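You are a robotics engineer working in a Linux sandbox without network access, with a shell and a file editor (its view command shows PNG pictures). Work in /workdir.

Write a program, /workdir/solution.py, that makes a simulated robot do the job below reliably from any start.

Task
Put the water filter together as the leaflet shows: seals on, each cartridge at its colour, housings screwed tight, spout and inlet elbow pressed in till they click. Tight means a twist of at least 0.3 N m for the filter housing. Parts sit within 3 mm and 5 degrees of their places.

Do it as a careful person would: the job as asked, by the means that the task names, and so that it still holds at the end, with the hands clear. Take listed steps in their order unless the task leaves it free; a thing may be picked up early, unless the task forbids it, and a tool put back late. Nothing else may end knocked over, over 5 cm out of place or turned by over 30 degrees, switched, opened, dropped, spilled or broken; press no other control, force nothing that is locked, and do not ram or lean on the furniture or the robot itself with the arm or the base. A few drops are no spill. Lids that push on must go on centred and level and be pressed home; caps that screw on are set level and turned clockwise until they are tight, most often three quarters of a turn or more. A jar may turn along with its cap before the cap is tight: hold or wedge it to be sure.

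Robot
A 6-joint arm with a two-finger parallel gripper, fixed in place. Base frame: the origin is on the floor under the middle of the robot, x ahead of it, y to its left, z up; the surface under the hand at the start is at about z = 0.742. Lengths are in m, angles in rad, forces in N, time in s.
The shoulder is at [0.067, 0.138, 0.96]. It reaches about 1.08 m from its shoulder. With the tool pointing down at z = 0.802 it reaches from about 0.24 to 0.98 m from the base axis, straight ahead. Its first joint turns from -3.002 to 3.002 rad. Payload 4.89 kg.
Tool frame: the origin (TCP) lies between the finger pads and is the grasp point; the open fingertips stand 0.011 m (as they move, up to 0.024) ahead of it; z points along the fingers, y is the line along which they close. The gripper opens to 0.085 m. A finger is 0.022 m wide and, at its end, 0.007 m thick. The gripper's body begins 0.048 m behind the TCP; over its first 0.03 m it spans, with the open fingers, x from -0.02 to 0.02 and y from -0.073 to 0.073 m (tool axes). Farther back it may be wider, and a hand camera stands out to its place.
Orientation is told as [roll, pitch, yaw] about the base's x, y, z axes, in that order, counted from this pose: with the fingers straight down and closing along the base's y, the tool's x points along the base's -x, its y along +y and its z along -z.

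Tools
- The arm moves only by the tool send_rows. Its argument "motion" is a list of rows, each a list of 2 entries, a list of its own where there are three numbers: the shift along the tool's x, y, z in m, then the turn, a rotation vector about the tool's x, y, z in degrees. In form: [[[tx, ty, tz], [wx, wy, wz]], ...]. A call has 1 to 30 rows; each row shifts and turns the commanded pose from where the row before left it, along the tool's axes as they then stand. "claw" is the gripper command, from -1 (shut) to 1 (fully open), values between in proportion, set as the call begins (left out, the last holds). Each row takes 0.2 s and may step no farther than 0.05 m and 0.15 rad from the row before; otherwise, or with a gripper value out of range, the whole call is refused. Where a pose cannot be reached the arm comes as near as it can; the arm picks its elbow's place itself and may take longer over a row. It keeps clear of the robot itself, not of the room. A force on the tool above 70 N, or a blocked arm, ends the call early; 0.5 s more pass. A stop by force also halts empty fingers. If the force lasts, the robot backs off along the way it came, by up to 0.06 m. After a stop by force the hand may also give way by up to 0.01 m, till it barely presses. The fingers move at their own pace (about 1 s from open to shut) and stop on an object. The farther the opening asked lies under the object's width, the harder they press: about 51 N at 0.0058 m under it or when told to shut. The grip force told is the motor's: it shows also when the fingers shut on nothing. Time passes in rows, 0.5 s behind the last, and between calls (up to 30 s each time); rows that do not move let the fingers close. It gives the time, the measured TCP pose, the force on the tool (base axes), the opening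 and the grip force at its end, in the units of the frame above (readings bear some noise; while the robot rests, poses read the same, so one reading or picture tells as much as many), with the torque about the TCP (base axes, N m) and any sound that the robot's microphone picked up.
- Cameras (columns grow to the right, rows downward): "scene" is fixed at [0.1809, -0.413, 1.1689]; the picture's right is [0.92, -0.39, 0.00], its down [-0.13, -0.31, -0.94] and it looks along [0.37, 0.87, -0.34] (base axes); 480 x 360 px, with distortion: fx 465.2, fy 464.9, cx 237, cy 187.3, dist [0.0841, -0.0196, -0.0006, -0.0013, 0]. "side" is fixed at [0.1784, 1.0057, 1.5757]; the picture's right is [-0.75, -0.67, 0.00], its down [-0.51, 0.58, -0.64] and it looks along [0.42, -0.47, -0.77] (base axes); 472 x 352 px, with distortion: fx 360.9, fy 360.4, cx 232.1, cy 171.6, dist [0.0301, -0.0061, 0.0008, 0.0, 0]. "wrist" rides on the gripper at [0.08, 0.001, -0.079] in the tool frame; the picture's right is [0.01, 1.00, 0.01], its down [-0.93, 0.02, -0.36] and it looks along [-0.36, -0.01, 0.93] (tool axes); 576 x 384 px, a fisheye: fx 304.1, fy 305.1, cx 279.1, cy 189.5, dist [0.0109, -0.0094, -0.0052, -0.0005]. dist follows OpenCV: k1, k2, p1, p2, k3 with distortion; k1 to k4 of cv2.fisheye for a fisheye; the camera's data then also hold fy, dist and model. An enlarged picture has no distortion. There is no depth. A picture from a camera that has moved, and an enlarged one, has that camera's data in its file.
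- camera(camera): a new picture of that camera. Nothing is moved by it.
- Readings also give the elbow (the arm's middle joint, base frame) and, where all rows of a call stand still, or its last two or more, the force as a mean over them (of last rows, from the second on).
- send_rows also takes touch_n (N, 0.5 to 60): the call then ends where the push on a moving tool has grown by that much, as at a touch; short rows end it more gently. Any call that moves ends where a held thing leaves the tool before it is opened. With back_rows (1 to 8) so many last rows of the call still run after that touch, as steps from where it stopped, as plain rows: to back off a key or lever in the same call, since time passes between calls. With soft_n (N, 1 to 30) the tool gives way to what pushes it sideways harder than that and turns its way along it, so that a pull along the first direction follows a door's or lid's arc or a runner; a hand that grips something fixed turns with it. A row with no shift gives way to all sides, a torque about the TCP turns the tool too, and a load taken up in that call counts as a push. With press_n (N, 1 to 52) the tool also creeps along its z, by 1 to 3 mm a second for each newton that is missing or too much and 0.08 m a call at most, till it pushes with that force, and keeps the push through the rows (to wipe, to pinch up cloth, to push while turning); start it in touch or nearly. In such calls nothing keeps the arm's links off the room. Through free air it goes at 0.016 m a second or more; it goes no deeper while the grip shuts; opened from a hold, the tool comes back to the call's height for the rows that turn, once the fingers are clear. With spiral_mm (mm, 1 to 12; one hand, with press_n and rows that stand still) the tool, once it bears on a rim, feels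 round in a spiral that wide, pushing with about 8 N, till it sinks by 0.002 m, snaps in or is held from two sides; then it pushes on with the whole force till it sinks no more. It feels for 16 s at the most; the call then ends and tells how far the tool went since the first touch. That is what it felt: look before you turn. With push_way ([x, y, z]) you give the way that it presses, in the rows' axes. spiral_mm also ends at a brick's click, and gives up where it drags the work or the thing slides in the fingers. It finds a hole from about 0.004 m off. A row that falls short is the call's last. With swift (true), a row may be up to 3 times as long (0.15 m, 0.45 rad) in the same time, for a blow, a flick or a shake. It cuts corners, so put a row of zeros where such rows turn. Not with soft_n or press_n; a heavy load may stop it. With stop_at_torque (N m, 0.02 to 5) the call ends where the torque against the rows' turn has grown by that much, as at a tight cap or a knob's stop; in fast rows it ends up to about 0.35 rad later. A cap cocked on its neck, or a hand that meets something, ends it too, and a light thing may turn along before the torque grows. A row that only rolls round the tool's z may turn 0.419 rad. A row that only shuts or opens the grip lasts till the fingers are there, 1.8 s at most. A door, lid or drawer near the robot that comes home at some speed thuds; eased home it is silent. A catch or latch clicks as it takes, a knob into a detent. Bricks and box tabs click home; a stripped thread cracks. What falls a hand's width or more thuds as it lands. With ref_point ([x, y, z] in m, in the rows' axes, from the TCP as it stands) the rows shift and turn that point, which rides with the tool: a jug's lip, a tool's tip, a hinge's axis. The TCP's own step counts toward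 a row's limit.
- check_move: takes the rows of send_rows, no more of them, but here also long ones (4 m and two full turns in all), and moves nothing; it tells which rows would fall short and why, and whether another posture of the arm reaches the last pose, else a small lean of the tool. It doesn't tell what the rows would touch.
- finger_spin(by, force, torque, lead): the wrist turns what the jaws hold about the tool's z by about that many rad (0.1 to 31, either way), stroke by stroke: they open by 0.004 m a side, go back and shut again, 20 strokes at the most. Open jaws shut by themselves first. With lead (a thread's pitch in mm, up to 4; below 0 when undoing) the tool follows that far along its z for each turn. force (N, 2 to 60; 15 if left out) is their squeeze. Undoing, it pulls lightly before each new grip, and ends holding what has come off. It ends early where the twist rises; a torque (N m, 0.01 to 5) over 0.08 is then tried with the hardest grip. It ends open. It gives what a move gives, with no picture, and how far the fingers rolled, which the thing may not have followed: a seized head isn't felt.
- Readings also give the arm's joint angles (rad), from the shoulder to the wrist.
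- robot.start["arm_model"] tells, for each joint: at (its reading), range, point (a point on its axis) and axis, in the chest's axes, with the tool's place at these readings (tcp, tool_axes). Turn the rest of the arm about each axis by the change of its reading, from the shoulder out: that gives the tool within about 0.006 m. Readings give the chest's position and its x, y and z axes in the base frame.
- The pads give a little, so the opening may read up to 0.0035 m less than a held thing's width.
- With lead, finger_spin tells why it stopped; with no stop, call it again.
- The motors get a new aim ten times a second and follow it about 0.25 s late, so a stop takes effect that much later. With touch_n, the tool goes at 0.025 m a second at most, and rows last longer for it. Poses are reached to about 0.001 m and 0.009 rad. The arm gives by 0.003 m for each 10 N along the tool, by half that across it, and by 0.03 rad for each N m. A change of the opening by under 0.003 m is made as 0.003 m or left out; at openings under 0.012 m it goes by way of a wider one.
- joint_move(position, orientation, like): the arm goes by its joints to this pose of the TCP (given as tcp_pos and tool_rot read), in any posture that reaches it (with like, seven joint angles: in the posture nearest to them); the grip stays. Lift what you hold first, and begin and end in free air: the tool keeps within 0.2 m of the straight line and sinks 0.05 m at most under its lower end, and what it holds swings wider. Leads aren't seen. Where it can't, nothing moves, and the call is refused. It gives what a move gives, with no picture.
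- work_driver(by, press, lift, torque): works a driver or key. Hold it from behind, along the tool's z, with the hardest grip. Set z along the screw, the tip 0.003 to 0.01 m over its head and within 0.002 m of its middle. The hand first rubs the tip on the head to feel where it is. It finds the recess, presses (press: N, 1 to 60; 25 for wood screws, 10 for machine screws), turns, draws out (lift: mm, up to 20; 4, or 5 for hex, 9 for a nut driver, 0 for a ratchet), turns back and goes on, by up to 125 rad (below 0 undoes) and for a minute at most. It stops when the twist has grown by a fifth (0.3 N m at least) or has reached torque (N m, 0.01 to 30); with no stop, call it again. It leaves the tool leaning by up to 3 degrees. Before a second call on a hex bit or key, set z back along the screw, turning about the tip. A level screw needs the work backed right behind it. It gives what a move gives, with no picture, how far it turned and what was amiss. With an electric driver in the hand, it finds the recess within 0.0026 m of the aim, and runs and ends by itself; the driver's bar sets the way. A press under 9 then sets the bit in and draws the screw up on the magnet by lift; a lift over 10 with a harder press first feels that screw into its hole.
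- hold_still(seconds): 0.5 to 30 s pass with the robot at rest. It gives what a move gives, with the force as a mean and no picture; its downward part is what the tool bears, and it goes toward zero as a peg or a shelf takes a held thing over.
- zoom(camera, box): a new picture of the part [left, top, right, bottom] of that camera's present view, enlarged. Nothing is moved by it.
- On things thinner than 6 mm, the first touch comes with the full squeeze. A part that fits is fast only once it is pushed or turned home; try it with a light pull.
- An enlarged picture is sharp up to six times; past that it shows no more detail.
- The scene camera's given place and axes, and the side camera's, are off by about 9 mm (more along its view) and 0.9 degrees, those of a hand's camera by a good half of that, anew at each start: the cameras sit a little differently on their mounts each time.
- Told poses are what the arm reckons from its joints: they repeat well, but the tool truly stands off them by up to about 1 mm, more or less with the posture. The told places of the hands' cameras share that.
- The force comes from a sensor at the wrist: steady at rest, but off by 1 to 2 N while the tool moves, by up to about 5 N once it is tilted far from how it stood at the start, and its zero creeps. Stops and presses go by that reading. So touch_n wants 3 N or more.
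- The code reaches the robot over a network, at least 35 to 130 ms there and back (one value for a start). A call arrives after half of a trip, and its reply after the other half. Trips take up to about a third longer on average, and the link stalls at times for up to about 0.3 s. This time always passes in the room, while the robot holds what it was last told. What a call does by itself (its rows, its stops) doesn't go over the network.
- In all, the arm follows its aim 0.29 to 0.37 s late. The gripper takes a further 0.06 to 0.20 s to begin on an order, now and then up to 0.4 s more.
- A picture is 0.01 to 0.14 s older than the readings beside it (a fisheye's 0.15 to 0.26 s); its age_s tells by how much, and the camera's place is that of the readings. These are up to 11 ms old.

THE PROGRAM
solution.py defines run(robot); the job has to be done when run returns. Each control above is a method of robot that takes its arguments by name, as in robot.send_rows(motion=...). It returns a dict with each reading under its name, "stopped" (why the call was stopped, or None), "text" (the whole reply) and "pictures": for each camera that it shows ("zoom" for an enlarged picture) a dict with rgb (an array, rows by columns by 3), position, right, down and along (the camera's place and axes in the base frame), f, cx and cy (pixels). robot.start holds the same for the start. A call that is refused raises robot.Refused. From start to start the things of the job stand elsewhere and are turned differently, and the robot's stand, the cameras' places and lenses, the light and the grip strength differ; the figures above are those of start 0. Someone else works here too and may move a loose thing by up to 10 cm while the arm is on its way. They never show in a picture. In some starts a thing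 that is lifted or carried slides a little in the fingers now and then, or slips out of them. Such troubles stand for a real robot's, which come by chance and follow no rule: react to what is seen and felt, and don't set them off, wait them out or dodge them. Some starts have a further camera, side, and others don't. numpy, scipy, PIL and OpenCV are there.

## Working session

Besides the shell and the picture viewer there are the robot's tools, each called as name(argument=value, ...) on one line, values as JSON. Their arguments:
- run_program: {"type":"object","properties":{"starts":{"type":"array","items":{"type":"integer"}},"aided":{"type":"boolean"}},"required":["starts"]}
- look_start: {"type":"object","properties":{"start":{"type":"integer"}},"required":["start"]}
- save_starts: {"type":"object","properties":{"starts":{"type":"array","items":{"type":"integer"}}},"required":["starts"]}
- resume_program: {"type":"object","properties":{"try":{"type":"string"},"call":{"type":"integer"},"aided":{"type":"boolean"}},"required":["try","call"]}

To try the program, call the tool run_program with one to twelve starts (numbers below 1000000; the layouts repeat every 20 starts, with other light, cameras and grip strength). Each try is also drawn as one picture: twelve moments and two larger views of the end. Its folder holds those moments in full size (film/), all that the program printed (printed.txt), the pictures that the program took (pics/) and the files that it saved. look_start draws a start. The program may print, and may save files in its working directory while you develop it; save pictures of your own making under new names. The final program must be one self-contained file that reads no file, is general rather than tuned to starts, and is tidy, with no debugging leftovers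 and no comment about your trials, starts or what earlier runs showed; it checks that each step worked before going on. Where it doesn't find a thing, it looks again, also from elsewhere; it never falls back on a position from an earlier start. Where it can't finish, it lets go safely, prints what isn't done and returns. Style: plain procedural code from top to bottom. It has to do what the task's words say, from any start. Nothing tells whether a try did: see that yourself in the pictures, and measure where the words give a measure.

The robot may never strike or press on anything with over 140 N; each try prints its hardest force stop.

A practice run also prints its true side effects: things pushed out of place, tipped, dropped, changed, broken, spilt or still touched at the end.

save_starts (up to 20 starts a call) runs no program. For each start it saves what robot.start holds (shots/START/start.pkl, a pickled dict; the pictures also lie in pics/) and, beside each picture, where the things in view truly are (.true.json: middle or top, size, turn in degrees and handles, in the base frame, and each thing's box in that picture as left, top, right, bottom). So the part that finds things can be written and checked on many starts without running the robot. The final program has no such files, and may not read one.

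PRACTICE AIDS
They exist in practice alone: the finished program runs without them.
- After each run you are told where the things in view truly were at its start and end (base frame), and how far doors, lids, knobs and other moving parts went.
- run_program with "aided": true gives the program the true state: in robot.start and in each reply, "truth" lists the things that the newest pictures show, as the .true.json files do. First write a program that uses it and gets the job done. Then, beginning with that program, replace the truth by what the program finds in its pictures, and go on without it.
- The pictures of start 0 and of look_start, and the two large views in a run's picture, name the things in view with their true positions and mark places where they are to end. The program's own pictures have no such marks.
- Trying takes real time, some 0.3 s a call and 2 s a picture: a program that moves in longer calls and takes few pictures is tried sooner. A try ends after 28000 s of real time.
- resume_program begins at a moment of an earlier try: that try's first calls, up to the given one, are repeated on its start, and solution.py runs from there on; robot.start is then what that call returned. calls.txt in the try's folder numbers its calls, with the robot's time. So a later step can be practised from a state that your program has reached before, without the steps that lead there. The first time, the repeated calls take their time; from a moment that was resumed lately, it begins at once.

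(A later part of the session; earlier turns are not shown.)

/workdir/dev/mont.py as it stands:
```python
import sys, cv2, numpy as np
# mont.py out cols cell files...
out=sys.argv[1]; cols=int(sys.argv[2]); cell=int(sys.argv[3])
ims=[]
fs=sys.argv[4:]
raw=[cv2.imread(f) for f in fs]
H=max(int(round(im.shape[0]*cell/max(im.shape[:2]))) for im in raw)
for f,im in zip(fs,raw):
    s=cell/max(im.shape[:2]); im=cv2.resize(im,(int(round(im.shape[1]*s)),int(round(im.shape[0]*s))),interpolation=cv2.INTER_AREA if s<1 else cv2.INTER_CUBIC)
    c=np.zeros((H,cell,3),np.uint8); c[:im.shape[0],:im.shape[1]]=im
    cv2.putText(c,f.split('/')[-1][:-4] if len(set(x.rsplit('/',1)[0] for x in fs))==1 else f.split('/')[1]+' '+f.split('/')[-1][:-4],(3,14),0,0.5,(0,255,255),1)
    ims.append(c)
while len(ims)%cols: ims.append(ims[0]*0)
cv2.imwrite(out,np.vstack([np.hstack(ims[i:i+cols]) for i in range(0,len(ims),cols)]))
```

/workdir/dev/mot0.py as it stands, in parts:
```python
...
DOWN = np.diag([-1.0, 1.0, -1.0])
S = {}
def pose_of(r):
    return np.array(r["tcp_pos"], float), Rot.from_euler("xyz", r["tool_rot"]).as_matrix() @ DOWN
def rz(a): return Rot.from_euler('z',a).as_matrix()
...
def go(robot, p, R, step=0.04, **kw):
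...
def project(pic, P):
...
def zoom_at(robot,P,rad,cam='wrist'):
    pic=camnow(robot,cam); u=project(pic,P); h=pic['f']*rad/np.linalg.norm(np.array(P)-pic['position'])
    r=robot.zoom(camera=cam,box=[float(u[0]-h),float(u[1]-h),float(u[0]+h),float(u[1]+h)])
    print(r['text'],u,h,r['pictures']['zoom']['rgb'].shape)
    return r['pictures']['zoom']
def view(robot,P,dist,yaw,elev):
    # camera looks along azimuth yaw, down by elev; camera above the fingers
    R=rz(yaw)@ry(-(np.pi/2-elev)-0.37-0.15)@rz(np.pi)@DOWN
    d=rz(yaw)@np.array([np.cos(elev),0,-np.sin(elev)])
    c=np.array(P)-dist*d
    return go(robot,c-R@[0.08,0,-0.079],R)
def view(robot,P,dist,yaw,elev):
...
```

run_program(starts=[0], aided=true)

```text
start 0: the program ran to its end; ended at 20 s after 18 calls; force stops 0; side effects: none; picture: runs/004_start0/film.png
truly, at the start (base frame, m): filter base middle [0.572, 0.523, 0.771], turned -95.0 degrees; housing seal middle [0.716, 0.601, 0.76], turned -86.0 degrees; white filter cartridge middle [0.424, 0.643, 0.79], turned 133.0 degrees; housing seal middle [0.721, 0.527, 0.76], turned -86.0 degrees; blue filter cartridge middle [0.656, 0.789, 0.79], turned 106.0 degrees; housing seal middle [0.727, 0.453, 0.76], turned -86.0 degrees; black filter cartridge middle [0.444, 0.793, 0.79], turned -148.0 degrees; filter housing middle [0.53, 0.224, 0.77], turned -73.0 degrees; filter housing middle [0.721, 0.165, 0.77], turned 101.0 degrees; filter housing middle [0.776, 0.351, 0.77], turned 17.0 degrees; filter spout middle [0.566, 0.072, 0.76], turned -130.0 degrees; inlet elbow middle [0.813, 0.673, 0.751], turned 128.0 degrees; spout holder middle [0.587, 0.068, 0.758], turned 96.0 degrees
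truly, at the end (base frame, m): filter base middle [0.572, 0.523, 0.771], turned -95.0 degrees; housing seal middle [0.716, 0.601, 0.76], turned -86.0 degrees; white filter cartridge middle [0.424, 0.643, 0.79], turned 133.0 degrees; housing seal middle [0.721, 0.527, 0.76], turned -86.0 degrees; blue filter cartridge middle [0.656, 0.789, 0.79], turned 106.0 degrees; housing seal middle [0.727, 0.453, 0.76], turned -86.0 degrees; black filter cartridge middle [0.444, 0.793, 0.79], turned -148.0 degrees; filter housing middle [0.53, 0.224, 0.77], turned -73.0 degrees; filter housing middle [0.721, 0.165, 0.77], turned 101.0 degrees; filter housing middle [0.776, 0.351, 0.77], turned 17.0 degrees; filter spout middle [0.566, 0.072, 0.76], turned -130.0 degrees; inlet elbow middle [0.813, 0.673, 0.751], turned 128.0 degrees; seal holder middle [0.721, 0.527, 0.75], turned -86.0 degrees; leaflet middle [0.95, 0.565, 0.867], turned -87.0 degrees; spout holder middle [0.587, 0.068, 0.758], turned 96.0 degrees
5.44 times; it has an f, cx and cy of its own [280.75230313 144.72917958] 50.88622567226398 (576, 576, 3)
6.01 times; it has an f, cx and cy of its own [329.52028262 200.16207496] 45.70036290233127 (576, 576, 3)
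4.52 times; it has an f, cx and cy of its own [279.66313617 146.08531382] 60.478765893579755 (576, 576, 3)
5.56 times; it has an f, cx and cy of its own [366.17868462 154.47866859] 45.709091113203286 (576, 576, 3)
5.37 times; it has an f, cx and cy of its own [192.00023293 144.45803112] 46.83426127506683 (576, 576, 3)
3.09 times; it has an f, cx and cy of its own [281.13042334 144.27707742] 85.16760780734535 (576, 576, 3)
2.46 times; it has an f, cx and cy of its own [281.4353508  145.09447847] 103.50331705046543 (576, 576, 3)
2.47 times; it has an f, cx and cy of its own [279.1475471  145.80773321] 103.03168110161292 (576, 576, 3)
3.51 times; it has an f, cx and cy of its own [281.58117721 145.36857192] 76.10877346285353 (576, 576, 3)
```

```bash
cd /workdir; python3 dev/mont.py pics/m.png 3 576 runs/004_start0/pics/*zoom.png
```

```text
(no output)
```

View /workdir/pics/m.png

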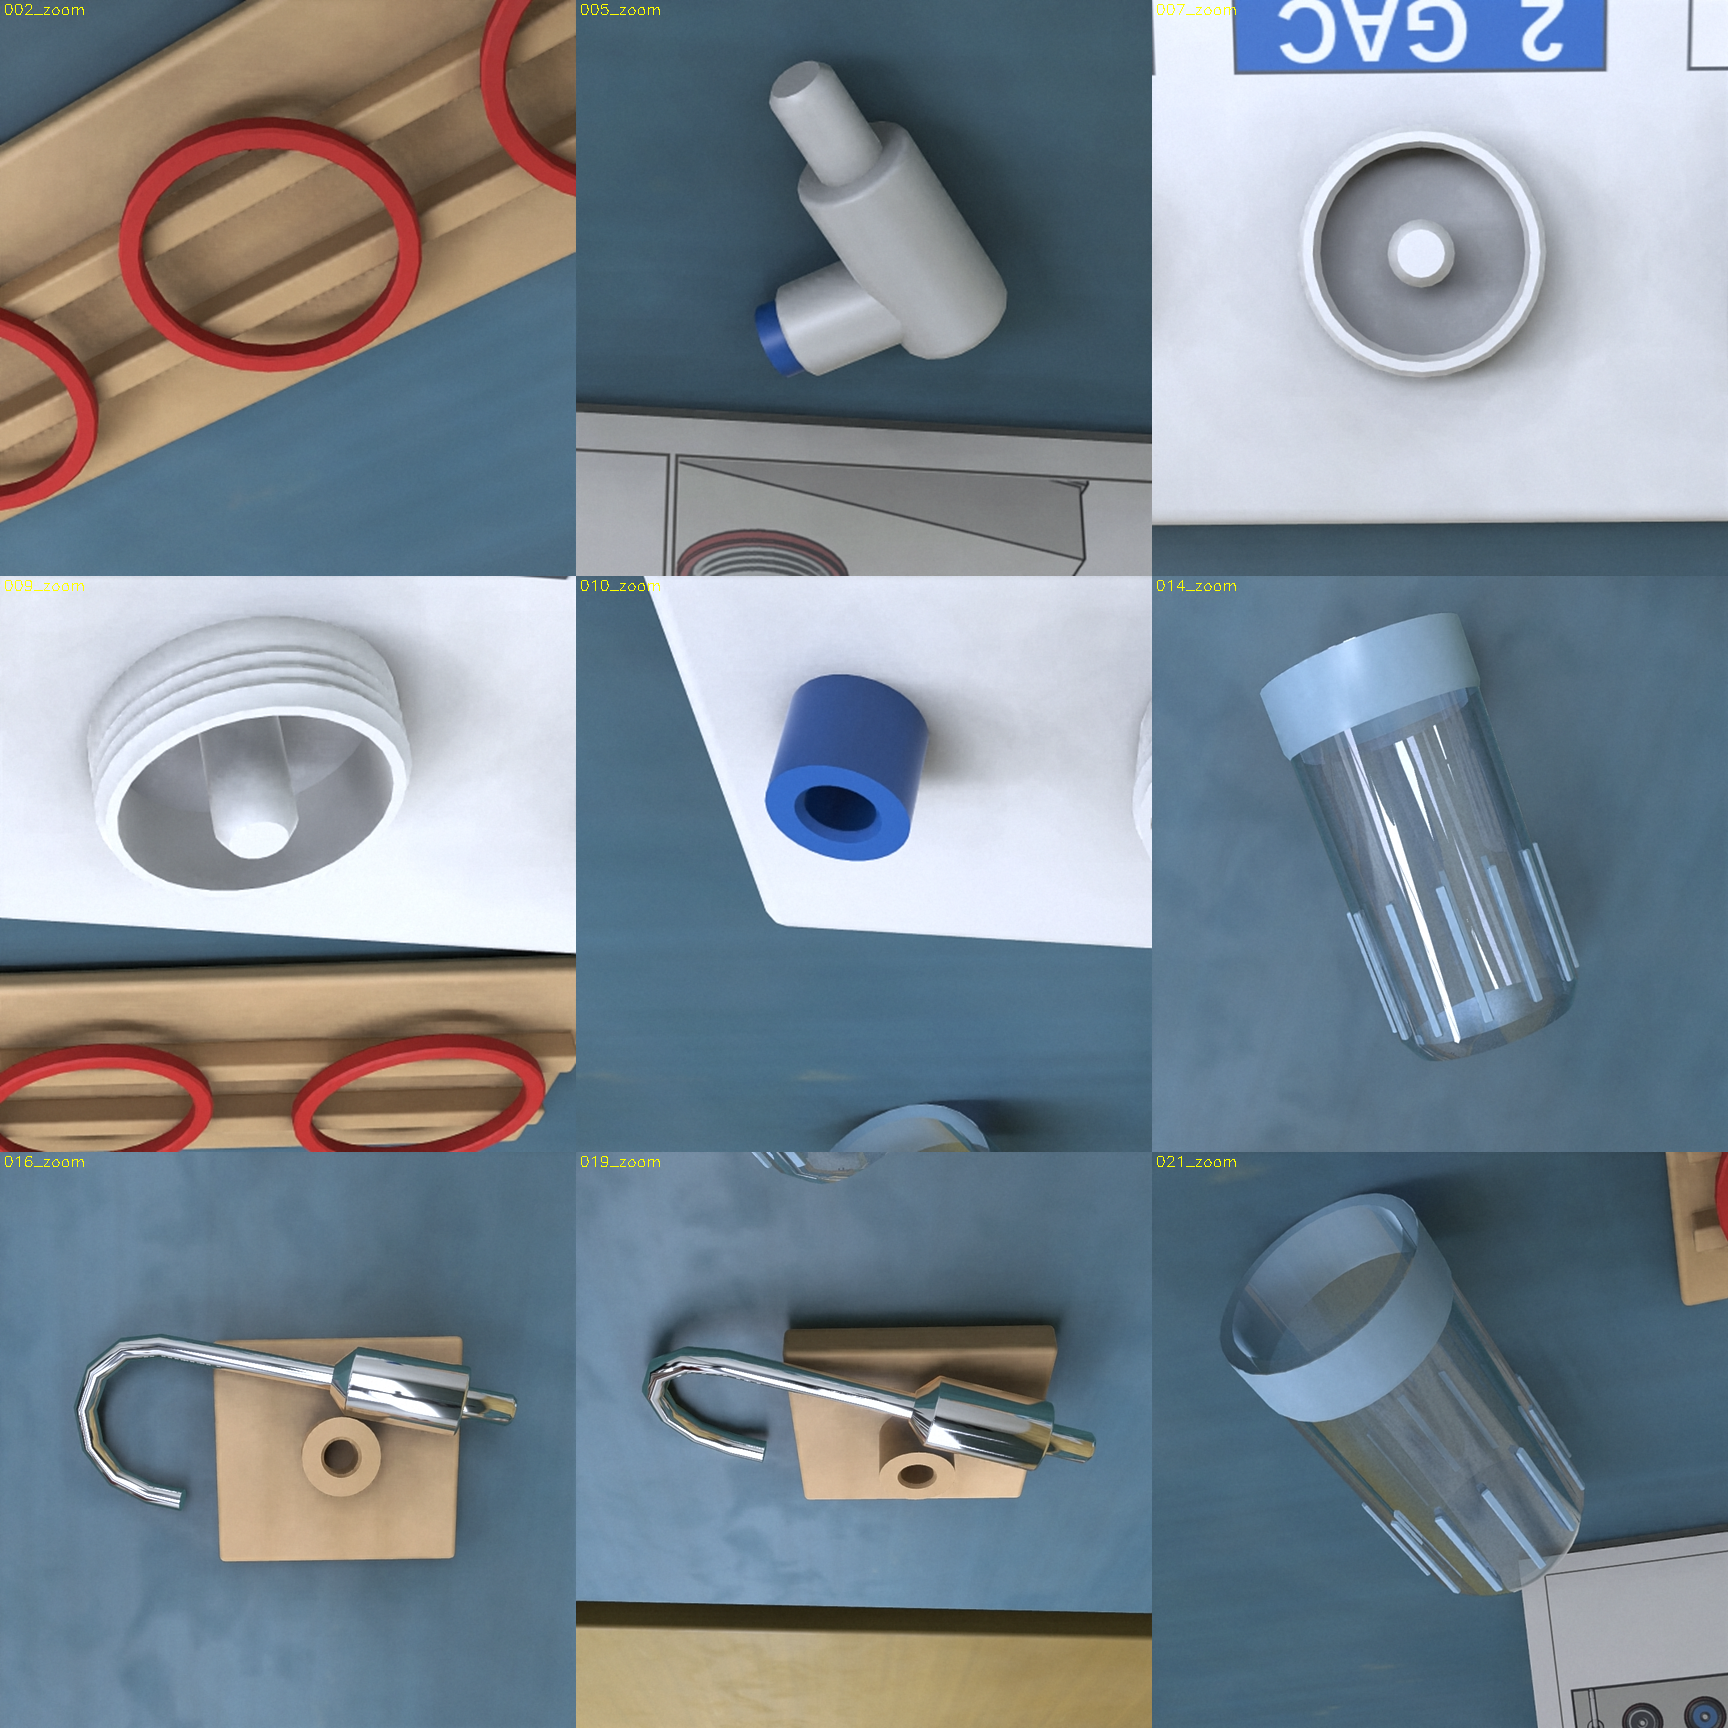

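```bash
cd /workdir
python3 - <<'E'
import pickle, numpy as np
for i in (0,3,5,7,12):
    s=pickle.load(open(f'shots/{i}/start.pkl','rb')); m=s['arm_model']; P=np.array(m['point']); A=np.array(m['axis'])
    print(s['chest position'], m['range'][0], P[0], (P[5]-P[0])@A[1], np.linalg.norm(np.cross(P[3]-P[1],A[1])), np.linalg.norm(P[4]-P[3]), np.linalg.norm(P[6]-P[5]), np.linalg.norm(m['tcp']-P[6]), s['joint angles'])
E
cat dev/mot0.py > solution.py; cat >> solution.py <<'E'
def run(robot):
    S['r']=robot.start
    sc=robot.start['pictures']['scene']
    P=np.array([0.42,0.15,1.0]); a=np.arctan2(P[1]-sc['position'][1],P[0]-sc['position'][0])
    def rep(p,R):
        q,Q=pose_of(S['r']); print('err',np.round((q-p)*1000,1),np.round(Rot.from_matrix(Q@R.T).as_rotvec()*1000,0),S['r']['ft_force'],S['r']['opening'])
    def goto(p,R,**kw):
        go(robot,p,R,**kw); rep(p,R)
        S['r']=robot.hold_still(seconds=0.5); rep(p,R)
        go(robot,p,R); rep(p,R)
        S['r']=robot.hold_still(seconds=0.5); rep(p,R)
    goto(P,rz(a)@DOWN)
    for c in (1,0.3,-0.4,-1):
        S['r']=robot.send_rows(motion=[[[0,0,0],[0,0,0]]]*4,claw=c); print(c,S['r']['opening'])
        zoom_at(robot,P+[0,0,0.06],0.09,'scene')
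        robot.camera(camera='wrist')
    goto(P,rz(a-np.pi/2)@DOWN,claw=1)
    zoom_at(robot,P+[0,0,0.06],0.09,'scene')
    goto([0.62,0.45,0.86],rz(0.4)@DOWN)
    robot.camera(camera='side')
    robot.camera(camera='scene')
    B=np.array([0.572,0.523,0.78])
    for yaw,elev,dist in [(0.5,1.57,0.25),(2.0,1.0,0.28),(3.2,1.1,0.28),(2,1.5,0.35),(0.5,0.9,0.3),(-1.0,1.0,0.28),(-2,1.4,0.25),(0,1.57,0.4)]:
        view(robot,B,dist,yaw,elev); S['r']=robot.hold_still(seconds=0.5)
        zoom_at(robot,B,0.11); robot.camera(camera='wrist')
        zoom_at(robot,B,0.045)
        for sg in (1,-1):
            try: zoom_at(robot,B+sg*np.array([-0.012,-0.146,0]),0.045)
            except robot.Refused: pass
E
sed -i "s/^    print(r\['text'\],u,h.*$//" solution.py dev/mot0.py
```

```text
[-0.0, -0.0, 0.96] [-2.96706, 2.96706] [0.06 0.   0.  ] 0.1339721 0.4250044681511503 0.3920293994077485 0.14144999116295484 0.14210003518648404 [-0.052, 0.005, 0.0, 1.798, 1.803, 1.571, -0.054]
[0.0, 0.0002, 0.96] [-2.96706, 2.96706] [0.06 0.   0.  ] 0.1339806 0.4250034759151404 0.39201307376157746 0.14148996430842717 0.14200017605622886 [0.799, -0.195, 0.0, 2.126, 1.93, 1.569, 0.799]
[0.0, 0.0002, 0.9602] [-2.96706, 2.96706] [0.06 0.   0.  ] 0.1339877 0.4250380088552393 0.39205097882800904 0.14149890458939954 0.14200059859028766 [-1.059, -0.262, 0.0, 2.035, 1.775, 1.569, -1.059]
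[-0.0001, 0.0002, 0.9601] [-2.96706, 2.96706] [0.06 0.   0.  ] 0.13401710000000003 0.42498174338145983 0.39191249023219454 0.14144758746617064 0.14210014074588384 [-1.059, -0.072, 0.0, 1.864, 1.791, 1.569, -1.059]
[-0.0001, -0.0001, 0.9601] [-2.96706, 2.96706] [0.06 0.   0.  ] 0.133994 0.4250270763307792 0.39194879767643126 0.14141025422507378 0.14210003518648404 [-0.354, 0.056, 0.0, 1.888, 1.944, 1.571, -0.354]
```

run_program(starts=[0], aided=true)

```text
start 0: the program ran to its end; ended at 57 s after 83 calls; force stops 0; side effects: none; picture: runs/005_start0/film.png
truly, at the start (base frame, m): filter base middle [0.572, 0.523, 0.771], turned -95.0 degrees; housing seal middle [0.716, 0.601, 0.76], turned -86.0 degrees; white filter cartridge middle [0.424, 0.643, 0.79], turned 133.0 degrees; housing seal middle [0.721, 0.527, 0.76], turned -86.0 degrees; blue filter cartridge middle [0.656, 0.789, 0.79], turned 106.0 degrees; housing seal middle [0.727, 0.453, 0.76], turned -86.0 degrees; black filter cartridge middle [0.444, 0.793, 0.79], turned -148.0 degrees; filter housing middle [0.53, 0.224, 0.77], turned -73.0 degrees; filter housing middle [0.721, 0.165, 0.77], turned 101.0 degrees; filter housing middle [0.776, 0.351, 0.77], turned 17.0 degrees; filter spout middle [0.566, 0.072, 0.76], turned -130.0 degrees; inlet elbow middle [0.813, 0.673, 0.751], turned 128.0 degrees; spout holder middle [0.587, 0.068, 0.758], turned 96.0 degrees
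truly, at the end (base frame, m): filter base middle [0.572, 0.523, 0.771], turned -95.0 degrees; housing seal middle [0.716, 0.601, 0.76], turned -86.0 degrees; white filter cartridge middle [0.424, 0.643, 0.79], turned 133.0 degrees; housing seal middle [0.721, 0.527, 0.76], turned -86.0 degrees; blue filter cartridge middle [0.656, 0.789, 0.79], turned 106.0 degrees; housing seal middle [0.727, 0.453, 0.76], turned -86.0 degrees; black filter cartridge middle [0.444, 0.793, 0.79], turned -148.0 degrees; filter housing middle [0.53, 0.224, 0.77], turned -73.0 degrees; filter housing middle [0.721, 0.165, 0.77], turned 101.0 degrees; filter housing middle [0.776, 0.351, 0.77], turned 17.0 degrees; filter spout middle [0.566, 0.072, 0.76], turned -130.0 degrees; inlet elbow middle [0.813, 0.673, 0.751], turned 128.0 degrees; seal holder middle [0.721, 0.527, 0.75], turned -86.0 degrees; leaflet middle [0.95, 0.565, 0.867], turned -87.0 degrees; elbow holder middle [0.755, 0.786, 0.758], turned 95.0 degrees
err [ 0.3 -0.1 -0.4] [ 1. -5. -0.] [0.4, 0.0, 0.0] 0.0852
err [ 0.5 -0.2 -0.2] [ 2. -5. -3.] [0.5, -0.3, 0.2] 0.0852
err [-0.2  0.1 -0.1] [-3.  7. -3.] [0.2, -0.4, -0.1] 0.0852
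err [-0.2  0.4 -0.1] [-3.  7. -3.] [0.3, -0.5, -0.1] 0.0852
1 0.0852
0.3 0.0552
-0.4 0.0252
-1 0.0
err [-0.5  0.4 -0.3] [-1.  2. -6.] [0.2, 0.1, -0.2] 0.0852
err [-0.5  0.4 -0.3] [-1.  2. -5.] [-0.1, -0.1, -0.4] 0.0852
err [ 0.3 -0.1  0.8] [1. 2. 4.] [0.0, -0.1, -0.3] 0.0852
err [ 0.2 -0.1  0.7] [-1.  3.  4.] [0.1, 0.2, -0.2] 0.0852
err [1.2 0.1 1.7] [-4. -2.  0.] [-0.4, -0.7, -0.4] 0.0852
err [1.2 0.  1.8] [ 0. -3. -2.] [-0.3, -0.4, -0.2] 0.0852
err [ 0.4  0.3 -0.2] [ 0. -3. -2.] [-0.3, -0.6, 0.2] 0.0852
err [ 0.3  0.2 -0.3] [ 0. -3. -2.] [-0.1, -0.2, 0.2] 0.0852
```

```bash
cd /workdir; f=(runs/005_start0/pics/*zoom.png); python3 dev/mont.py pics/m.png 3 560 ${f[@]:0:5} $(ls runs/005_start0/pics/*side.png | tail -1); for g in ${f[@]:0:5}; do cat ${g%png}json; echo; done; ls runs/005_start0/pics/*.png | xargs -n1 basename | tr '\n' ' '
```

```text
{"position": [0.1809, -0.413, 1.1689], "right": [0.9213, -0.3889, 0.0], "down": [-0.1308, -0.3099, -0.9417], "along": [0.3662, 0.8676, -0.3363], "f": 1246.6, "cx": 237.1, "cy": 388.0, "age_s": 0.044}
{"position": [0.1809, -0.413, 1.1689], "right": [0.9213, -0.3889, 0.0], "down": [-0.1308, -0.3099, -0.9417], "along": [0.3662, 0.8676, -0.3363], "f": 1246.6, "cx": 237.1, "cy": 388.0, "age_s": 0.047}
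{"position": [0.1809, -0.413, 1.1689], "right": [0.9213, -0.3889, 0.0], "down": [-0.1308, -0.3099, -0.9417], "along": [0.3662, 0.8676, -0.3363], "f": 1246.6, "cx": 237.1, "cy": 388.0, "age_s": 0.039}
{"position": [0.1809, -0.413, 1.1689], "right": [0.9213, -0.3889, 0.0], "down": [-0.1308, -0.3099, -0.9417], "along": [0.3662, 0.8676, -0.3363], "f": 1246.6, "cx": 237.1, "cy": 388.0, "age_s": 0.033}
{"position": [0.1809, -0.413, 1.1689], "right": [0.9213, -0.3889, 0.0], "down": [-0.1308, -0.3099, -0.9417], "along": [0.3662, 0.8676, -0.3363], "f": 1246.6, "cx": 237.1, "cy": 388.0, "age_s": 0.043}
000_scene.png 000_side.png 000_wrist.png 007_zoom.png 008_wrist.png 010_zoom.png 011_wrist.png 014_zoom.png 015_wrist.png 017_zoom.png 018_wrist.png 024_zoom.png 030_side.png 031_scene.png 034_zoom.png 035_wrist.png 036_zoom.png 037_zoom.png 038_zoom.png 042_zoom.png 043_wrist.png 044_zoom.png 045_zoom.png 048_zoom.png 049_wrist.png 051_zoom.png 052_zoom.png 053_zoom.png 056_zoom.png 057_wrist.png 058_zoom.png 059_zoom.png 060_zoom.png 064_zoom.png 065_wrist.png 066_zoom.png 067_zoom.png 068_zoom.png 072_zoom.png 073_wrist.png 074_zoom.png 075_zoom.png 078_zoom.png 079_wrist.png 080_zoom.png 081_zoom.png 085_zoom.png 086_wrist.png 087_zoom.png 088_zoom.png 089_zoom.png 
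```

View /workdir/pics/m.png

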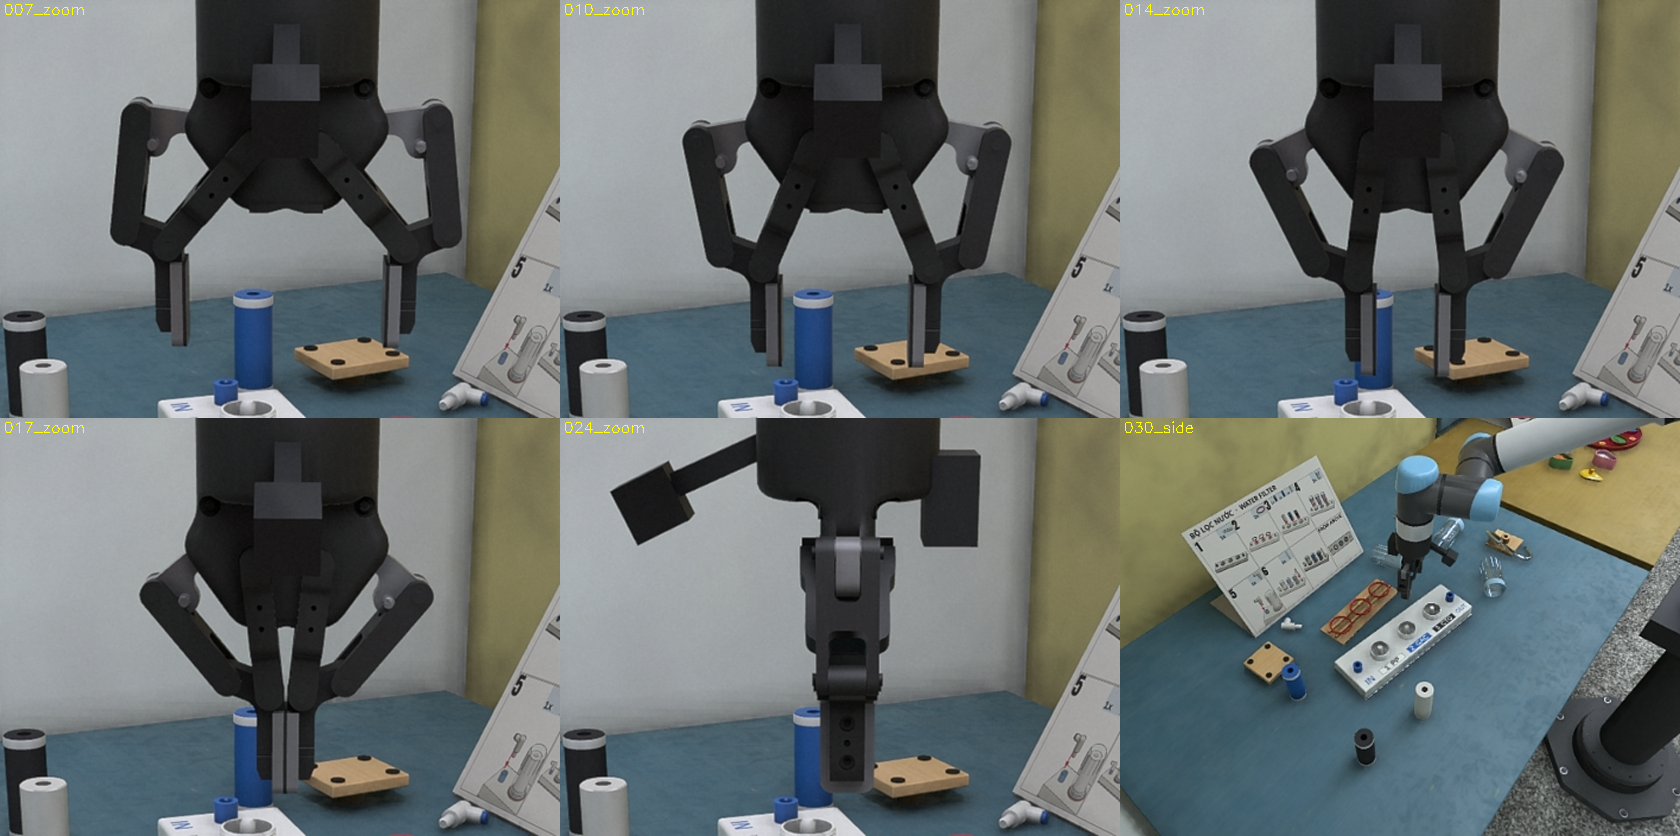

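```bash
cd /workdir
mkdir -p src; cat > dev/util.py <<'E'
import json, glob, numpy as np, cv2, os
def loadpic(f):
    d=json.load(open(f[:-4]+'.json'))
    for k in ('position','right','down','along','dist'):
        if k in d: d[k]=np.array(d[k],float)
    d['rgb']=cv2.imread(f)[:,:,::-1].copy(); d['file']=f
    return d
def sheet(ims,cols,cell,out='pics/m.png',labels=None):
    H=max(int(round(im.shape[0]*cell/max(im.shape[:2]))) for im in ims); o=[]
    for i,im in enumerate(ims):
        im=np.clip(im,0,255).astype(np.uint8)
        if im.ndim==2: im=np.dstack([im]*3)
        s=cell/max(im.shape[:2]); im=cv2.resize(im,(int(round(im.shape[1]*s)),int(round(im.shape[0]*s))),interpolation=cv2.INTER_AREA if s<1 else cv2.INTER_LINEAR)
        c=np.zeros((H,cell,3),np.uint8); c[:im.shape[0],:im.shape[1]]=im
        if labels: cv2.putText(c,str(labels[i]),(3,14),0,0.45,(255,255,0),1)
        o.append(c)
    while len(o)%cols: o.append(o[0]*0)
    cv2.imwrite(out,np.vstack([np.hstack(o[i:i+cols]) for i in range(0,len(o),cols)])[:,:,::-1])
def dots(im,u,col=(255,0,255),r=1):
    for p in np.reshape(u,(-1,2)):
        if np.all(np.abs(p)<5000): cv2.circle(im,(int(round(p[0]*16)),int(round(p[1]*16))),int(r*16),col,-1,cv2.LINE_AA,4)
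    return im
E
cat > dev/m1.py <<'E'
import sys; sys.path.insert(0,'dev')
from util import *; from mot0 import *
p=loadpic('runs/005_start0/pics/085_zoom.png'); p2=loadpic('runs/005_start0/pics/035_wrist.png')
R=rz(np.radians(-94.7)); B=np.array([0.572,0.523,0.776])
x,y=np.meshgrid(np.arange(-190,190,.25)/1000,-np.arange(-65,65,.25)/1000)
P=np.stack([x,y,0*x],-1)@R.T+B
ims=[]
for q in (p,p2):
    u=project(q,P).astype(np.float32); ims.append(cv2.remap(q['rgb'],u,None,cv2.INTER_CUBIC))
sheet(ims,1,1520)
E
python3 dev/m1.py
```

```text
(no output)
```

View /workdir/pics/m.png

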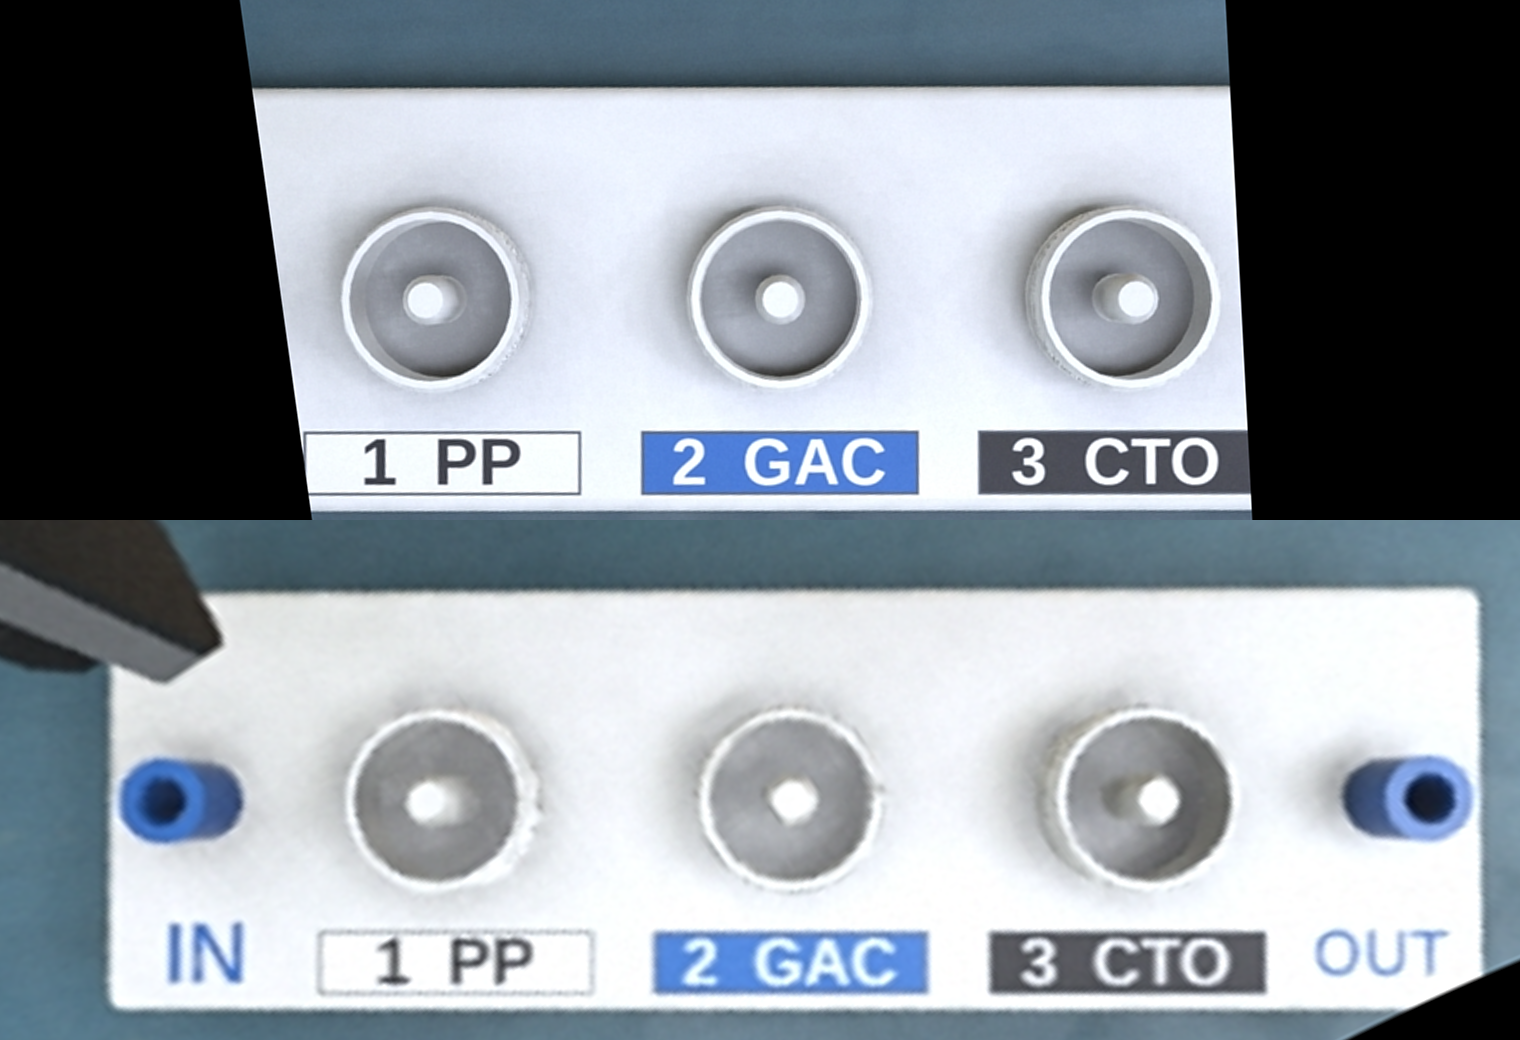

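```bash
cd /workdir; cat > dev/gen.py <<'E'
# general (slow) edge fitter for measuring shapes; mm in object frame
import sys; sys.path.insert(0,'dev')
from util import *; from mot0 import *
from scipy.optimize import least_squares
def corrected(pic,h):
    A=np.array([pic['right'],pic['down'],pic['along']]); q=dict(pic)
    q['position']=pic['position']+A.T@h[:3]; q['right'],q['down'],q['along']=Rot.from_rotvec(h[3:6]).as_matrix()@A
    if len(h)>6: q['f']=pic['f']*(1+h[6]); q['fy']=pic.get('fy',pic['f'])*(1+h[6])
    return q
def unit(v): return v/np.linalg.norm(v,axis=-1,keepdims=True)
def circle(c,r,d=(0,0,1),n=32,pol=0):
    d=unit(np.array(d,float)); a=unit(np.cross(d,[0.01,1,0.02])); b=np.cross(d,a); t=np.arange(n)[:,None]*2*np.pi/n
    e=np.cos(t)*a+np.sin(t)*b
    return np.c_[np.array(c)+r*e,np.cross(d,e),e*pol]
def line(a,b,n,out=(0,0,0)):
    a=np.array(a,float);b=np.array(b,float); t=(np.arange(n)[:,None]+.5)/n
    return np.c_[a+t*(b-a),np.tile(unit(b-a),(n,1)),np.tile(out,(n,1))]
def sides(a,b,ra,rb,eye,n=8,pol=0):
    a=np.array(a,float);b=np.array(b,float); L=np.linalg.norm(b-a); d=(b-a)/L; v=eye-a; vp=v-d*(v@d)
    c=np.clip((ra+(rb-ra)/L*(v@d))/np.linalg.norm(vp),-1,1); e1=unit(vp); e2=np.cross(d,e1)
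    return np.vstack([line(a+ra*e,b+rb*e,n,e*pol) for e in (c*e1+np.sqrt(1-c*c)*e2,c*e1-np.sqrt(1-c*c)*e2)])
def hidden(P,eye,cones):
    Q=P[:,None]+unit(eye-P)[:,None]*np.geomspace(0.7,70,40)[:,None]; h=np.zeros(len(P),bool)
    for a,b,ra,rb,ri in cones:
        a=np.array(a,float);b=np.array(b,float); L=np.linalg.norm(b-a); d=(b-a)/L; t=(Q-a)@d; r=np.sqrt(np.maximum(((Q-a)**2).sum(-1)-t*t,0))
        h|=((t>.05)&(t<L-.05)&(r<ra+(rb-ra)*t/L-.05)&(r>ri+.05)).any(1)
    return h
def fit(pics,model,par,free,widths=(4,2,1,.6,.6),draw=None,hfree=False,h=np.zeros(6),perview=False,minedge=2):
    names=list(free); x=np.r_[[par[k] for k in names],h*1000 if hfree else []]
    nx=len(x)
    if perview: x=np.r_[x,np.zeros(2*len(pics))]
    def un(x):
        p=dict(par); p.update(zip(names,x)); return p,(x[len(names):nx]/1000 if hfree else h)
    def px(x,i,full=False):
        p,hh=un(x); q=corrected(pics[i],hh)
        if perview: q['position']=q['position']+(x[nx+2*i]*q['right']+x[nx+2*i+1]*q['down'])/1000
        R=Rot.from_euler('ZYX',[p['yaw'],p.get('pitch',0),p.get('roll',0)],degrees=True).as_matrix()@p.get('R0',np.eye(3)); o=np.array([p['x'],p['y'],p['z']])/1000
        eye=(q['position']-o)@R*1000; E,cones=model(p,eye); W=lambda P:P@R.T/1000+o
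        u=project(q,W(E[:,:3]))
        if not full: return u
        t=project(q,W(E[:,:3]+.1*E[:,3:6]))-u; n=unit(t)@[[0,1],[-1,0]]; pol=np.sign(((project(q,W(E[:,:3]+.1*E[:,6:9]))-u)*n).sum(1))
        return u,n,pol,~hidden(E[:,:3],eye,cones),q['f']/np.linalg.norm(eye)
    for w in widths:
        obs=[]
        for i,pic in enumerate(pics):
            u,n,pol,vis,k=px(x,i,True); img=cv2.GaussianBlur(pic['rgb'].astype(np.float32),(0,0),0.8)
            m=int(max(3,w*k)); s=np.arange(-m-1,m+2); t=n@[[0,1],[-1,0]]
            prof=sum(cv2.remap(img,(u[:,None]+s[:,None]*n[:,None]+j*t[:,None]).astype(np.float32),None,cv2.INTER_LINEAR) for j in (-2,0,2))/3
            g=(prof[:,2:]-prof[:,:-2])/2; g=np.where(pol[:,None]!=0,g.mean(2)*pol[:,None],np.sqrt((g**2).mean(2)))
            pk=(g[:,1:-1]>=g[:,2:])&(g[:,1:-1]>=g[:,:-2]); sc=pk*np.sqrt(np.maximum(g[:,1:-1],0))*np.exp(-.5*(s[2:-2]/m/.7)**2)
            j=sc.argmax(1)+1; r=np.arange(len(u)); a,b,c=g[r,j-1],g[r,j],g[r,j+1]
            d=s[j+1]+.5*(a-c)/np.minimum(a-2*b+c,-1e-6); H,Wd=img.shape[:2]
            ok=vis&(b>minedge)&(sc.max(1)>0)&(u>m+2).all(1)&(u<[Wd-m-3,H-m-3]).all(1)
            obs.append((ok,n[ok],(u+d[:,None]*n)[ok],k))
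        res=lambda x:np.concatenate([((px(x,i)[ok]-v)*n).sum(1)/k for i,(ok,n,v,k) in enumerate(obs)]+[(x-x0)*.003,x[nx:]*.2])
        x0=x.copy(); x=least_squares(res,x,loss='cauchy',f_scale=w/5,max_nfev=12).x
    p,hh=un(x); print({k:round(float(p[k]),2) for k in names},np.round(hh*1000,2))
    print('med',np.round([np.median(np.abs(((px(x,i)[ok]-v)*n).sum(1)/k)) for i,(ok,n,v,k) in enumerate(obs)],2))
    if perview: print(np.round(x[nx:],2))
    if draw is not None:
        ims=[]
        for i in draw:
            u,n,pol,vis,k=px(x,i,True); im=pics[i]['rgb'].copy(); dots(im,u[vis],(255,0,0),1.2); ims.append(im)
        sheet(ims,3,576)
    return p,hh
E
cat > dev/m2.py <<'E'
from gen import *
pics=[loadpic(f) for f in sorted(glob.glob('runs/005_start0/pics/*zoom.png'))[5:]]
par=dict(x=572,y=520,z=776,yaw=-94.7,pitch_=84,lw=34.5,l0=-33,l1=-49,lx=0,lp=84,port=140,pr=10.5,ph=17,pi=6.3,ni=19.2,no=20.8,nh=16,sh=24,sr=4.2,py=0,pz=0)
def model(p,eye,fine=False):
    E=[];C=[]
    for i in (-1,0,1):
        a,b=i*p['lp']+p['lx']-p['lw'],i*p['lp']+p['lx']+p['lw']; c=i*p['pitch_']
        if i>=0 or fine: E+=[line([a,p['l0'],0],[b,p['l0'],0],12,[0,1,0]),line([a,p['l1'],0],[b,p['l1'],0],12,[0,-1,0]),line([a,p['l0'],0],[a,p['l1'],0],6,[-1,0,0]),line([b,p['l0'],0],[b,p['l1'],0],6,[1,0,0])]
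        E+=[circle([c,0,p['nh']],p['ni'],pol=1),circle([c,0,p['sh']],p['sr'],n=12,pol=-1)]
        if fine: E+=[circle([c,0,p['nh']],p['no'],pol=-1)]
        C+=[([c,0,0],[c,0,p['nh']],22,22,19.5),([c,0,0],[c,0,p['sh']],6,6,0)]
    for c in (-p['port'],p['port']):
        y=p['py']
        E+=[sides([c,y,0],[c,y,p['ph']],p['pr'],p['pr'],eye,pol=1),circle([c,y,p['pz']],p['pr'],pol=1),circle([c,y,p['ph']],p['pr'])]
        if fine: E+=[circle([c,y,p['ph']],p['pi'],pol=1)]
        C+=[([c,y,-1],[c,y,p['ph']],p['pr'],p['pr'],0)]
    return np.vstack(E),C
big=[p for p in pics if p['f']<1100]
p,h=fit(big,model,par,['x','y','z','yaw'],(10,6,4),hfree=True)
p,h=fit(pics,model,p,['x','y','z','yaw','pitch_','lp','lw','l0','l1','port','pr','ph','nh','sh'],(4,2,1),hfree=True,h=h)
p,h=fit(pics,lambda p,e:model(p,e,True),p,[k for k in par],(.6,.5),hfree=True,h=np.r_[h,0],draw=[0,5,8])
p,h=fit(pics,lambda p,e:model(p,e,True),p,[k for k in par],(.6,),hfree=True,h=h[:6])
E
time python3 dev/m2.py
```

```text
{'x': 571.68, 'y': 522.52, 'z': 778.02, 'yaw': -95.1} [ 2.22  3.9  -2.22 14.85 -0.71 -9.99]
med [0.24 0.24 0.22 0.24 0.32 0.32 0.2  0.19]
{'x': 571.68, 'y': 522.56, 'z': 778.45, 'yaw': -95.0, 'pitch_': 83.44, 'lp': 83.52, 'lw': 34.37, 'l0': -32.74, 'l1': -48.55, 'port': 141.18, 'pr': 9.94, 'ph': 16.73, 'nh': 15.29, 'sh': 21.24} [ 1.99  3.18 -0.37 16.12 -1.64 -8.58]
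med [0.16 0.17 0.35 0.22 0.12 0.11 0.18 0.07 0.1  0.21 0.11 0.22 0.21 0.4
 0.42 0.05 0.11 0.09 0.24 0.07 0.16 0.18 0.13 0.16 0.19 0.15 0.12 0.51
 0.48]
{'x': 571.65, 'y': 522.59, 'z': 778.51, 'yaw': -95.08, 'pitch_': 84.93, 'lw': 35.0, 'l0': -33.24, 'l1': -49.41, 'lx': 0.14, 'lp': 84.95, 'port': 143.93, 'pr': 9.97, 'ph': 17.01, 'pi': 6.52, 'ni': 19.63, 'no': 21.48, 'nh': 15.54, 'sh': 21.55, 'sr': 4.21, 'py': 0.42, 'pz': -0.66} [ 2.09  4.27 -5.77 15.2  -1.25 -9.06  0.86]
med [0.07 0.13 0.14 0.17 0.16 0.1  0.06 0.05 0.05 0.12 0.05 0.11 0.13 0.15
 0.13 0.09 0.04 0.08 0.05 0.06 0.13 0.11 0.14 0.08 0.06 0.08 0.07 0.11
 0.09]
{'x': 571.65, 'y': 522.59, 'z': 778.52, 'yaw': -95.09, 'pitch_': 85.05, 'lw': 35.05, 'l0': -33.29, 'l1': -49.48, 'lx': 0.14, 'lp': 85.07, 'port': 144.19, 'pr': 9.99, 'ph': 16.91, 'pi': 6.56, 'ni': 19.66, 'no': 21.52, 'nh': 15.56, 'sh': 21.58, 'sr': 4.22, 'py': 0.51, 'pz': -0.79} [ 2.11  4.33 -5.99 15.23 -1.16 -9.1 ]
med [0.08 0.14 0.14 0.18 0.17 0.09 0.08 0.05 0.05 0.13 0.06 0.12 0.13 0.13
 0.11 0.1  0.04 0.09 0.05 0.07 0.12 0.11 0.14 0.09 0.09 0.09 0.06 0.11
 0.14]
real	1m27.227s
user	1m34.408s
sys	0m0.298s
```

View /workdir/pics/m.png

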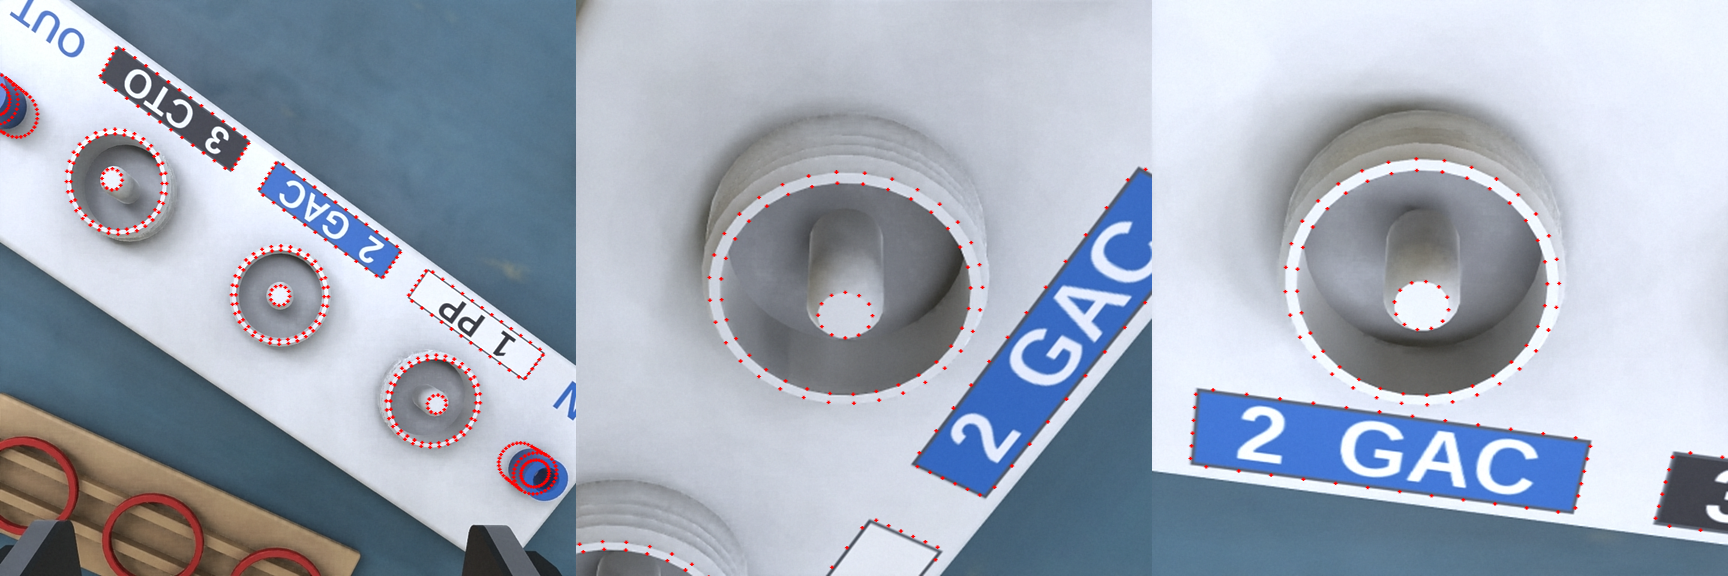

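```bash
cd /workdir; python3 - <<'E'
s=open('dev/gen.py').read()
s=s.replace("""x0=x.copy(); x=least_squares(res,x,loss='cauchy',f_scale=w/5,max_nfev=12).x""","""x0=x.copy(); r0=res(x); J=np.array([(res(x+e*1e-3)-r0)/1e-3 for e in np.eye(len(x))]).T; dx=0*x
        for sc in np.geomspace(w,w/4,12):
            wt=1/(1+((r0+J@dx)/sc)**2); dx=-np.linalg.solve(J.T@(J*wt[:,None]),J.T@(wt*r0))
        x=x+dx""")
open('dev/gen.py','w').write(s)
s=open('dev/m2.py').read()
s=s[:s.index('big=')].replace("y=p['py']","y=p['py'] if c>0 else p['py2']; c=c+p['px']")
s+='''
par={'x': 571.65, 'y': 522.59, 'z': 778.52, 'yaw': -95.09, 'pitch_': 85.05, 'lw': 35.05, 'l0': -33.29, 'l1': -49.48, 'lx': 0.14, 'lp': 85.07, 'port': 144.19, 'pr': 9.99, 'ph': 16.91, 'pi': 6.56, 'ni': 19.66, 'no': 21.52, 'nh': 15.56, 'sh': 21.58, 'sr': 4.22, 'py': 0.51,'py2':0,'px':0, 'pz': -0.79}
h=np.array([ 2.11,  4.33, -5.99, 15.23, -1.16, -9.1 ])/1000
p,h=fit(pics,lambda p,e:model(p,e,True),par,[k for k in par],(2,1.5,1,.6,.6),hfree=True,h=h[:6],draw=[2,3,6])
'''
open('dev/m2.py','w').write(s)
E
time python3 dev/m2.py
```

```text
{'x': 571.65, 'y': 522.58, 'z': 778.55, 'yaw': -95.13, 'pitch_': 85.03, 'lw': 35.06, 'l0': -33.27, 'l1': -49.48, 'lx': 0.11, 'lp': 85.08, 'port': 144.74, 'pr': 10.03, 'ph': 16.02, 'pi': 7.99, 'ni': 19.65, 'no': 21.52, 'nh': 15.55, 'sh': 21.57, 'sr': 4.22, 'py': 0.56, 'py2': 0.63, 'px': -0.44, 'pz': -1.1} [ 2.11  4.38 -5.9  15.1  -1.03 -9.92]
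med [0.08 0.16 0.18 0.16 0.16 0.09 0.08 0.05 0.05 0.13 0.06 0.12 0.14 0.14
 0.11 0.1  0.04 0.08 0.07 0.07 0.12 0.12 0.12 0.06 0.11 0.09 0.07 0.13
 0.09]
real	0m10.824s
user	0m11.046s
sys	0m0.140s
```

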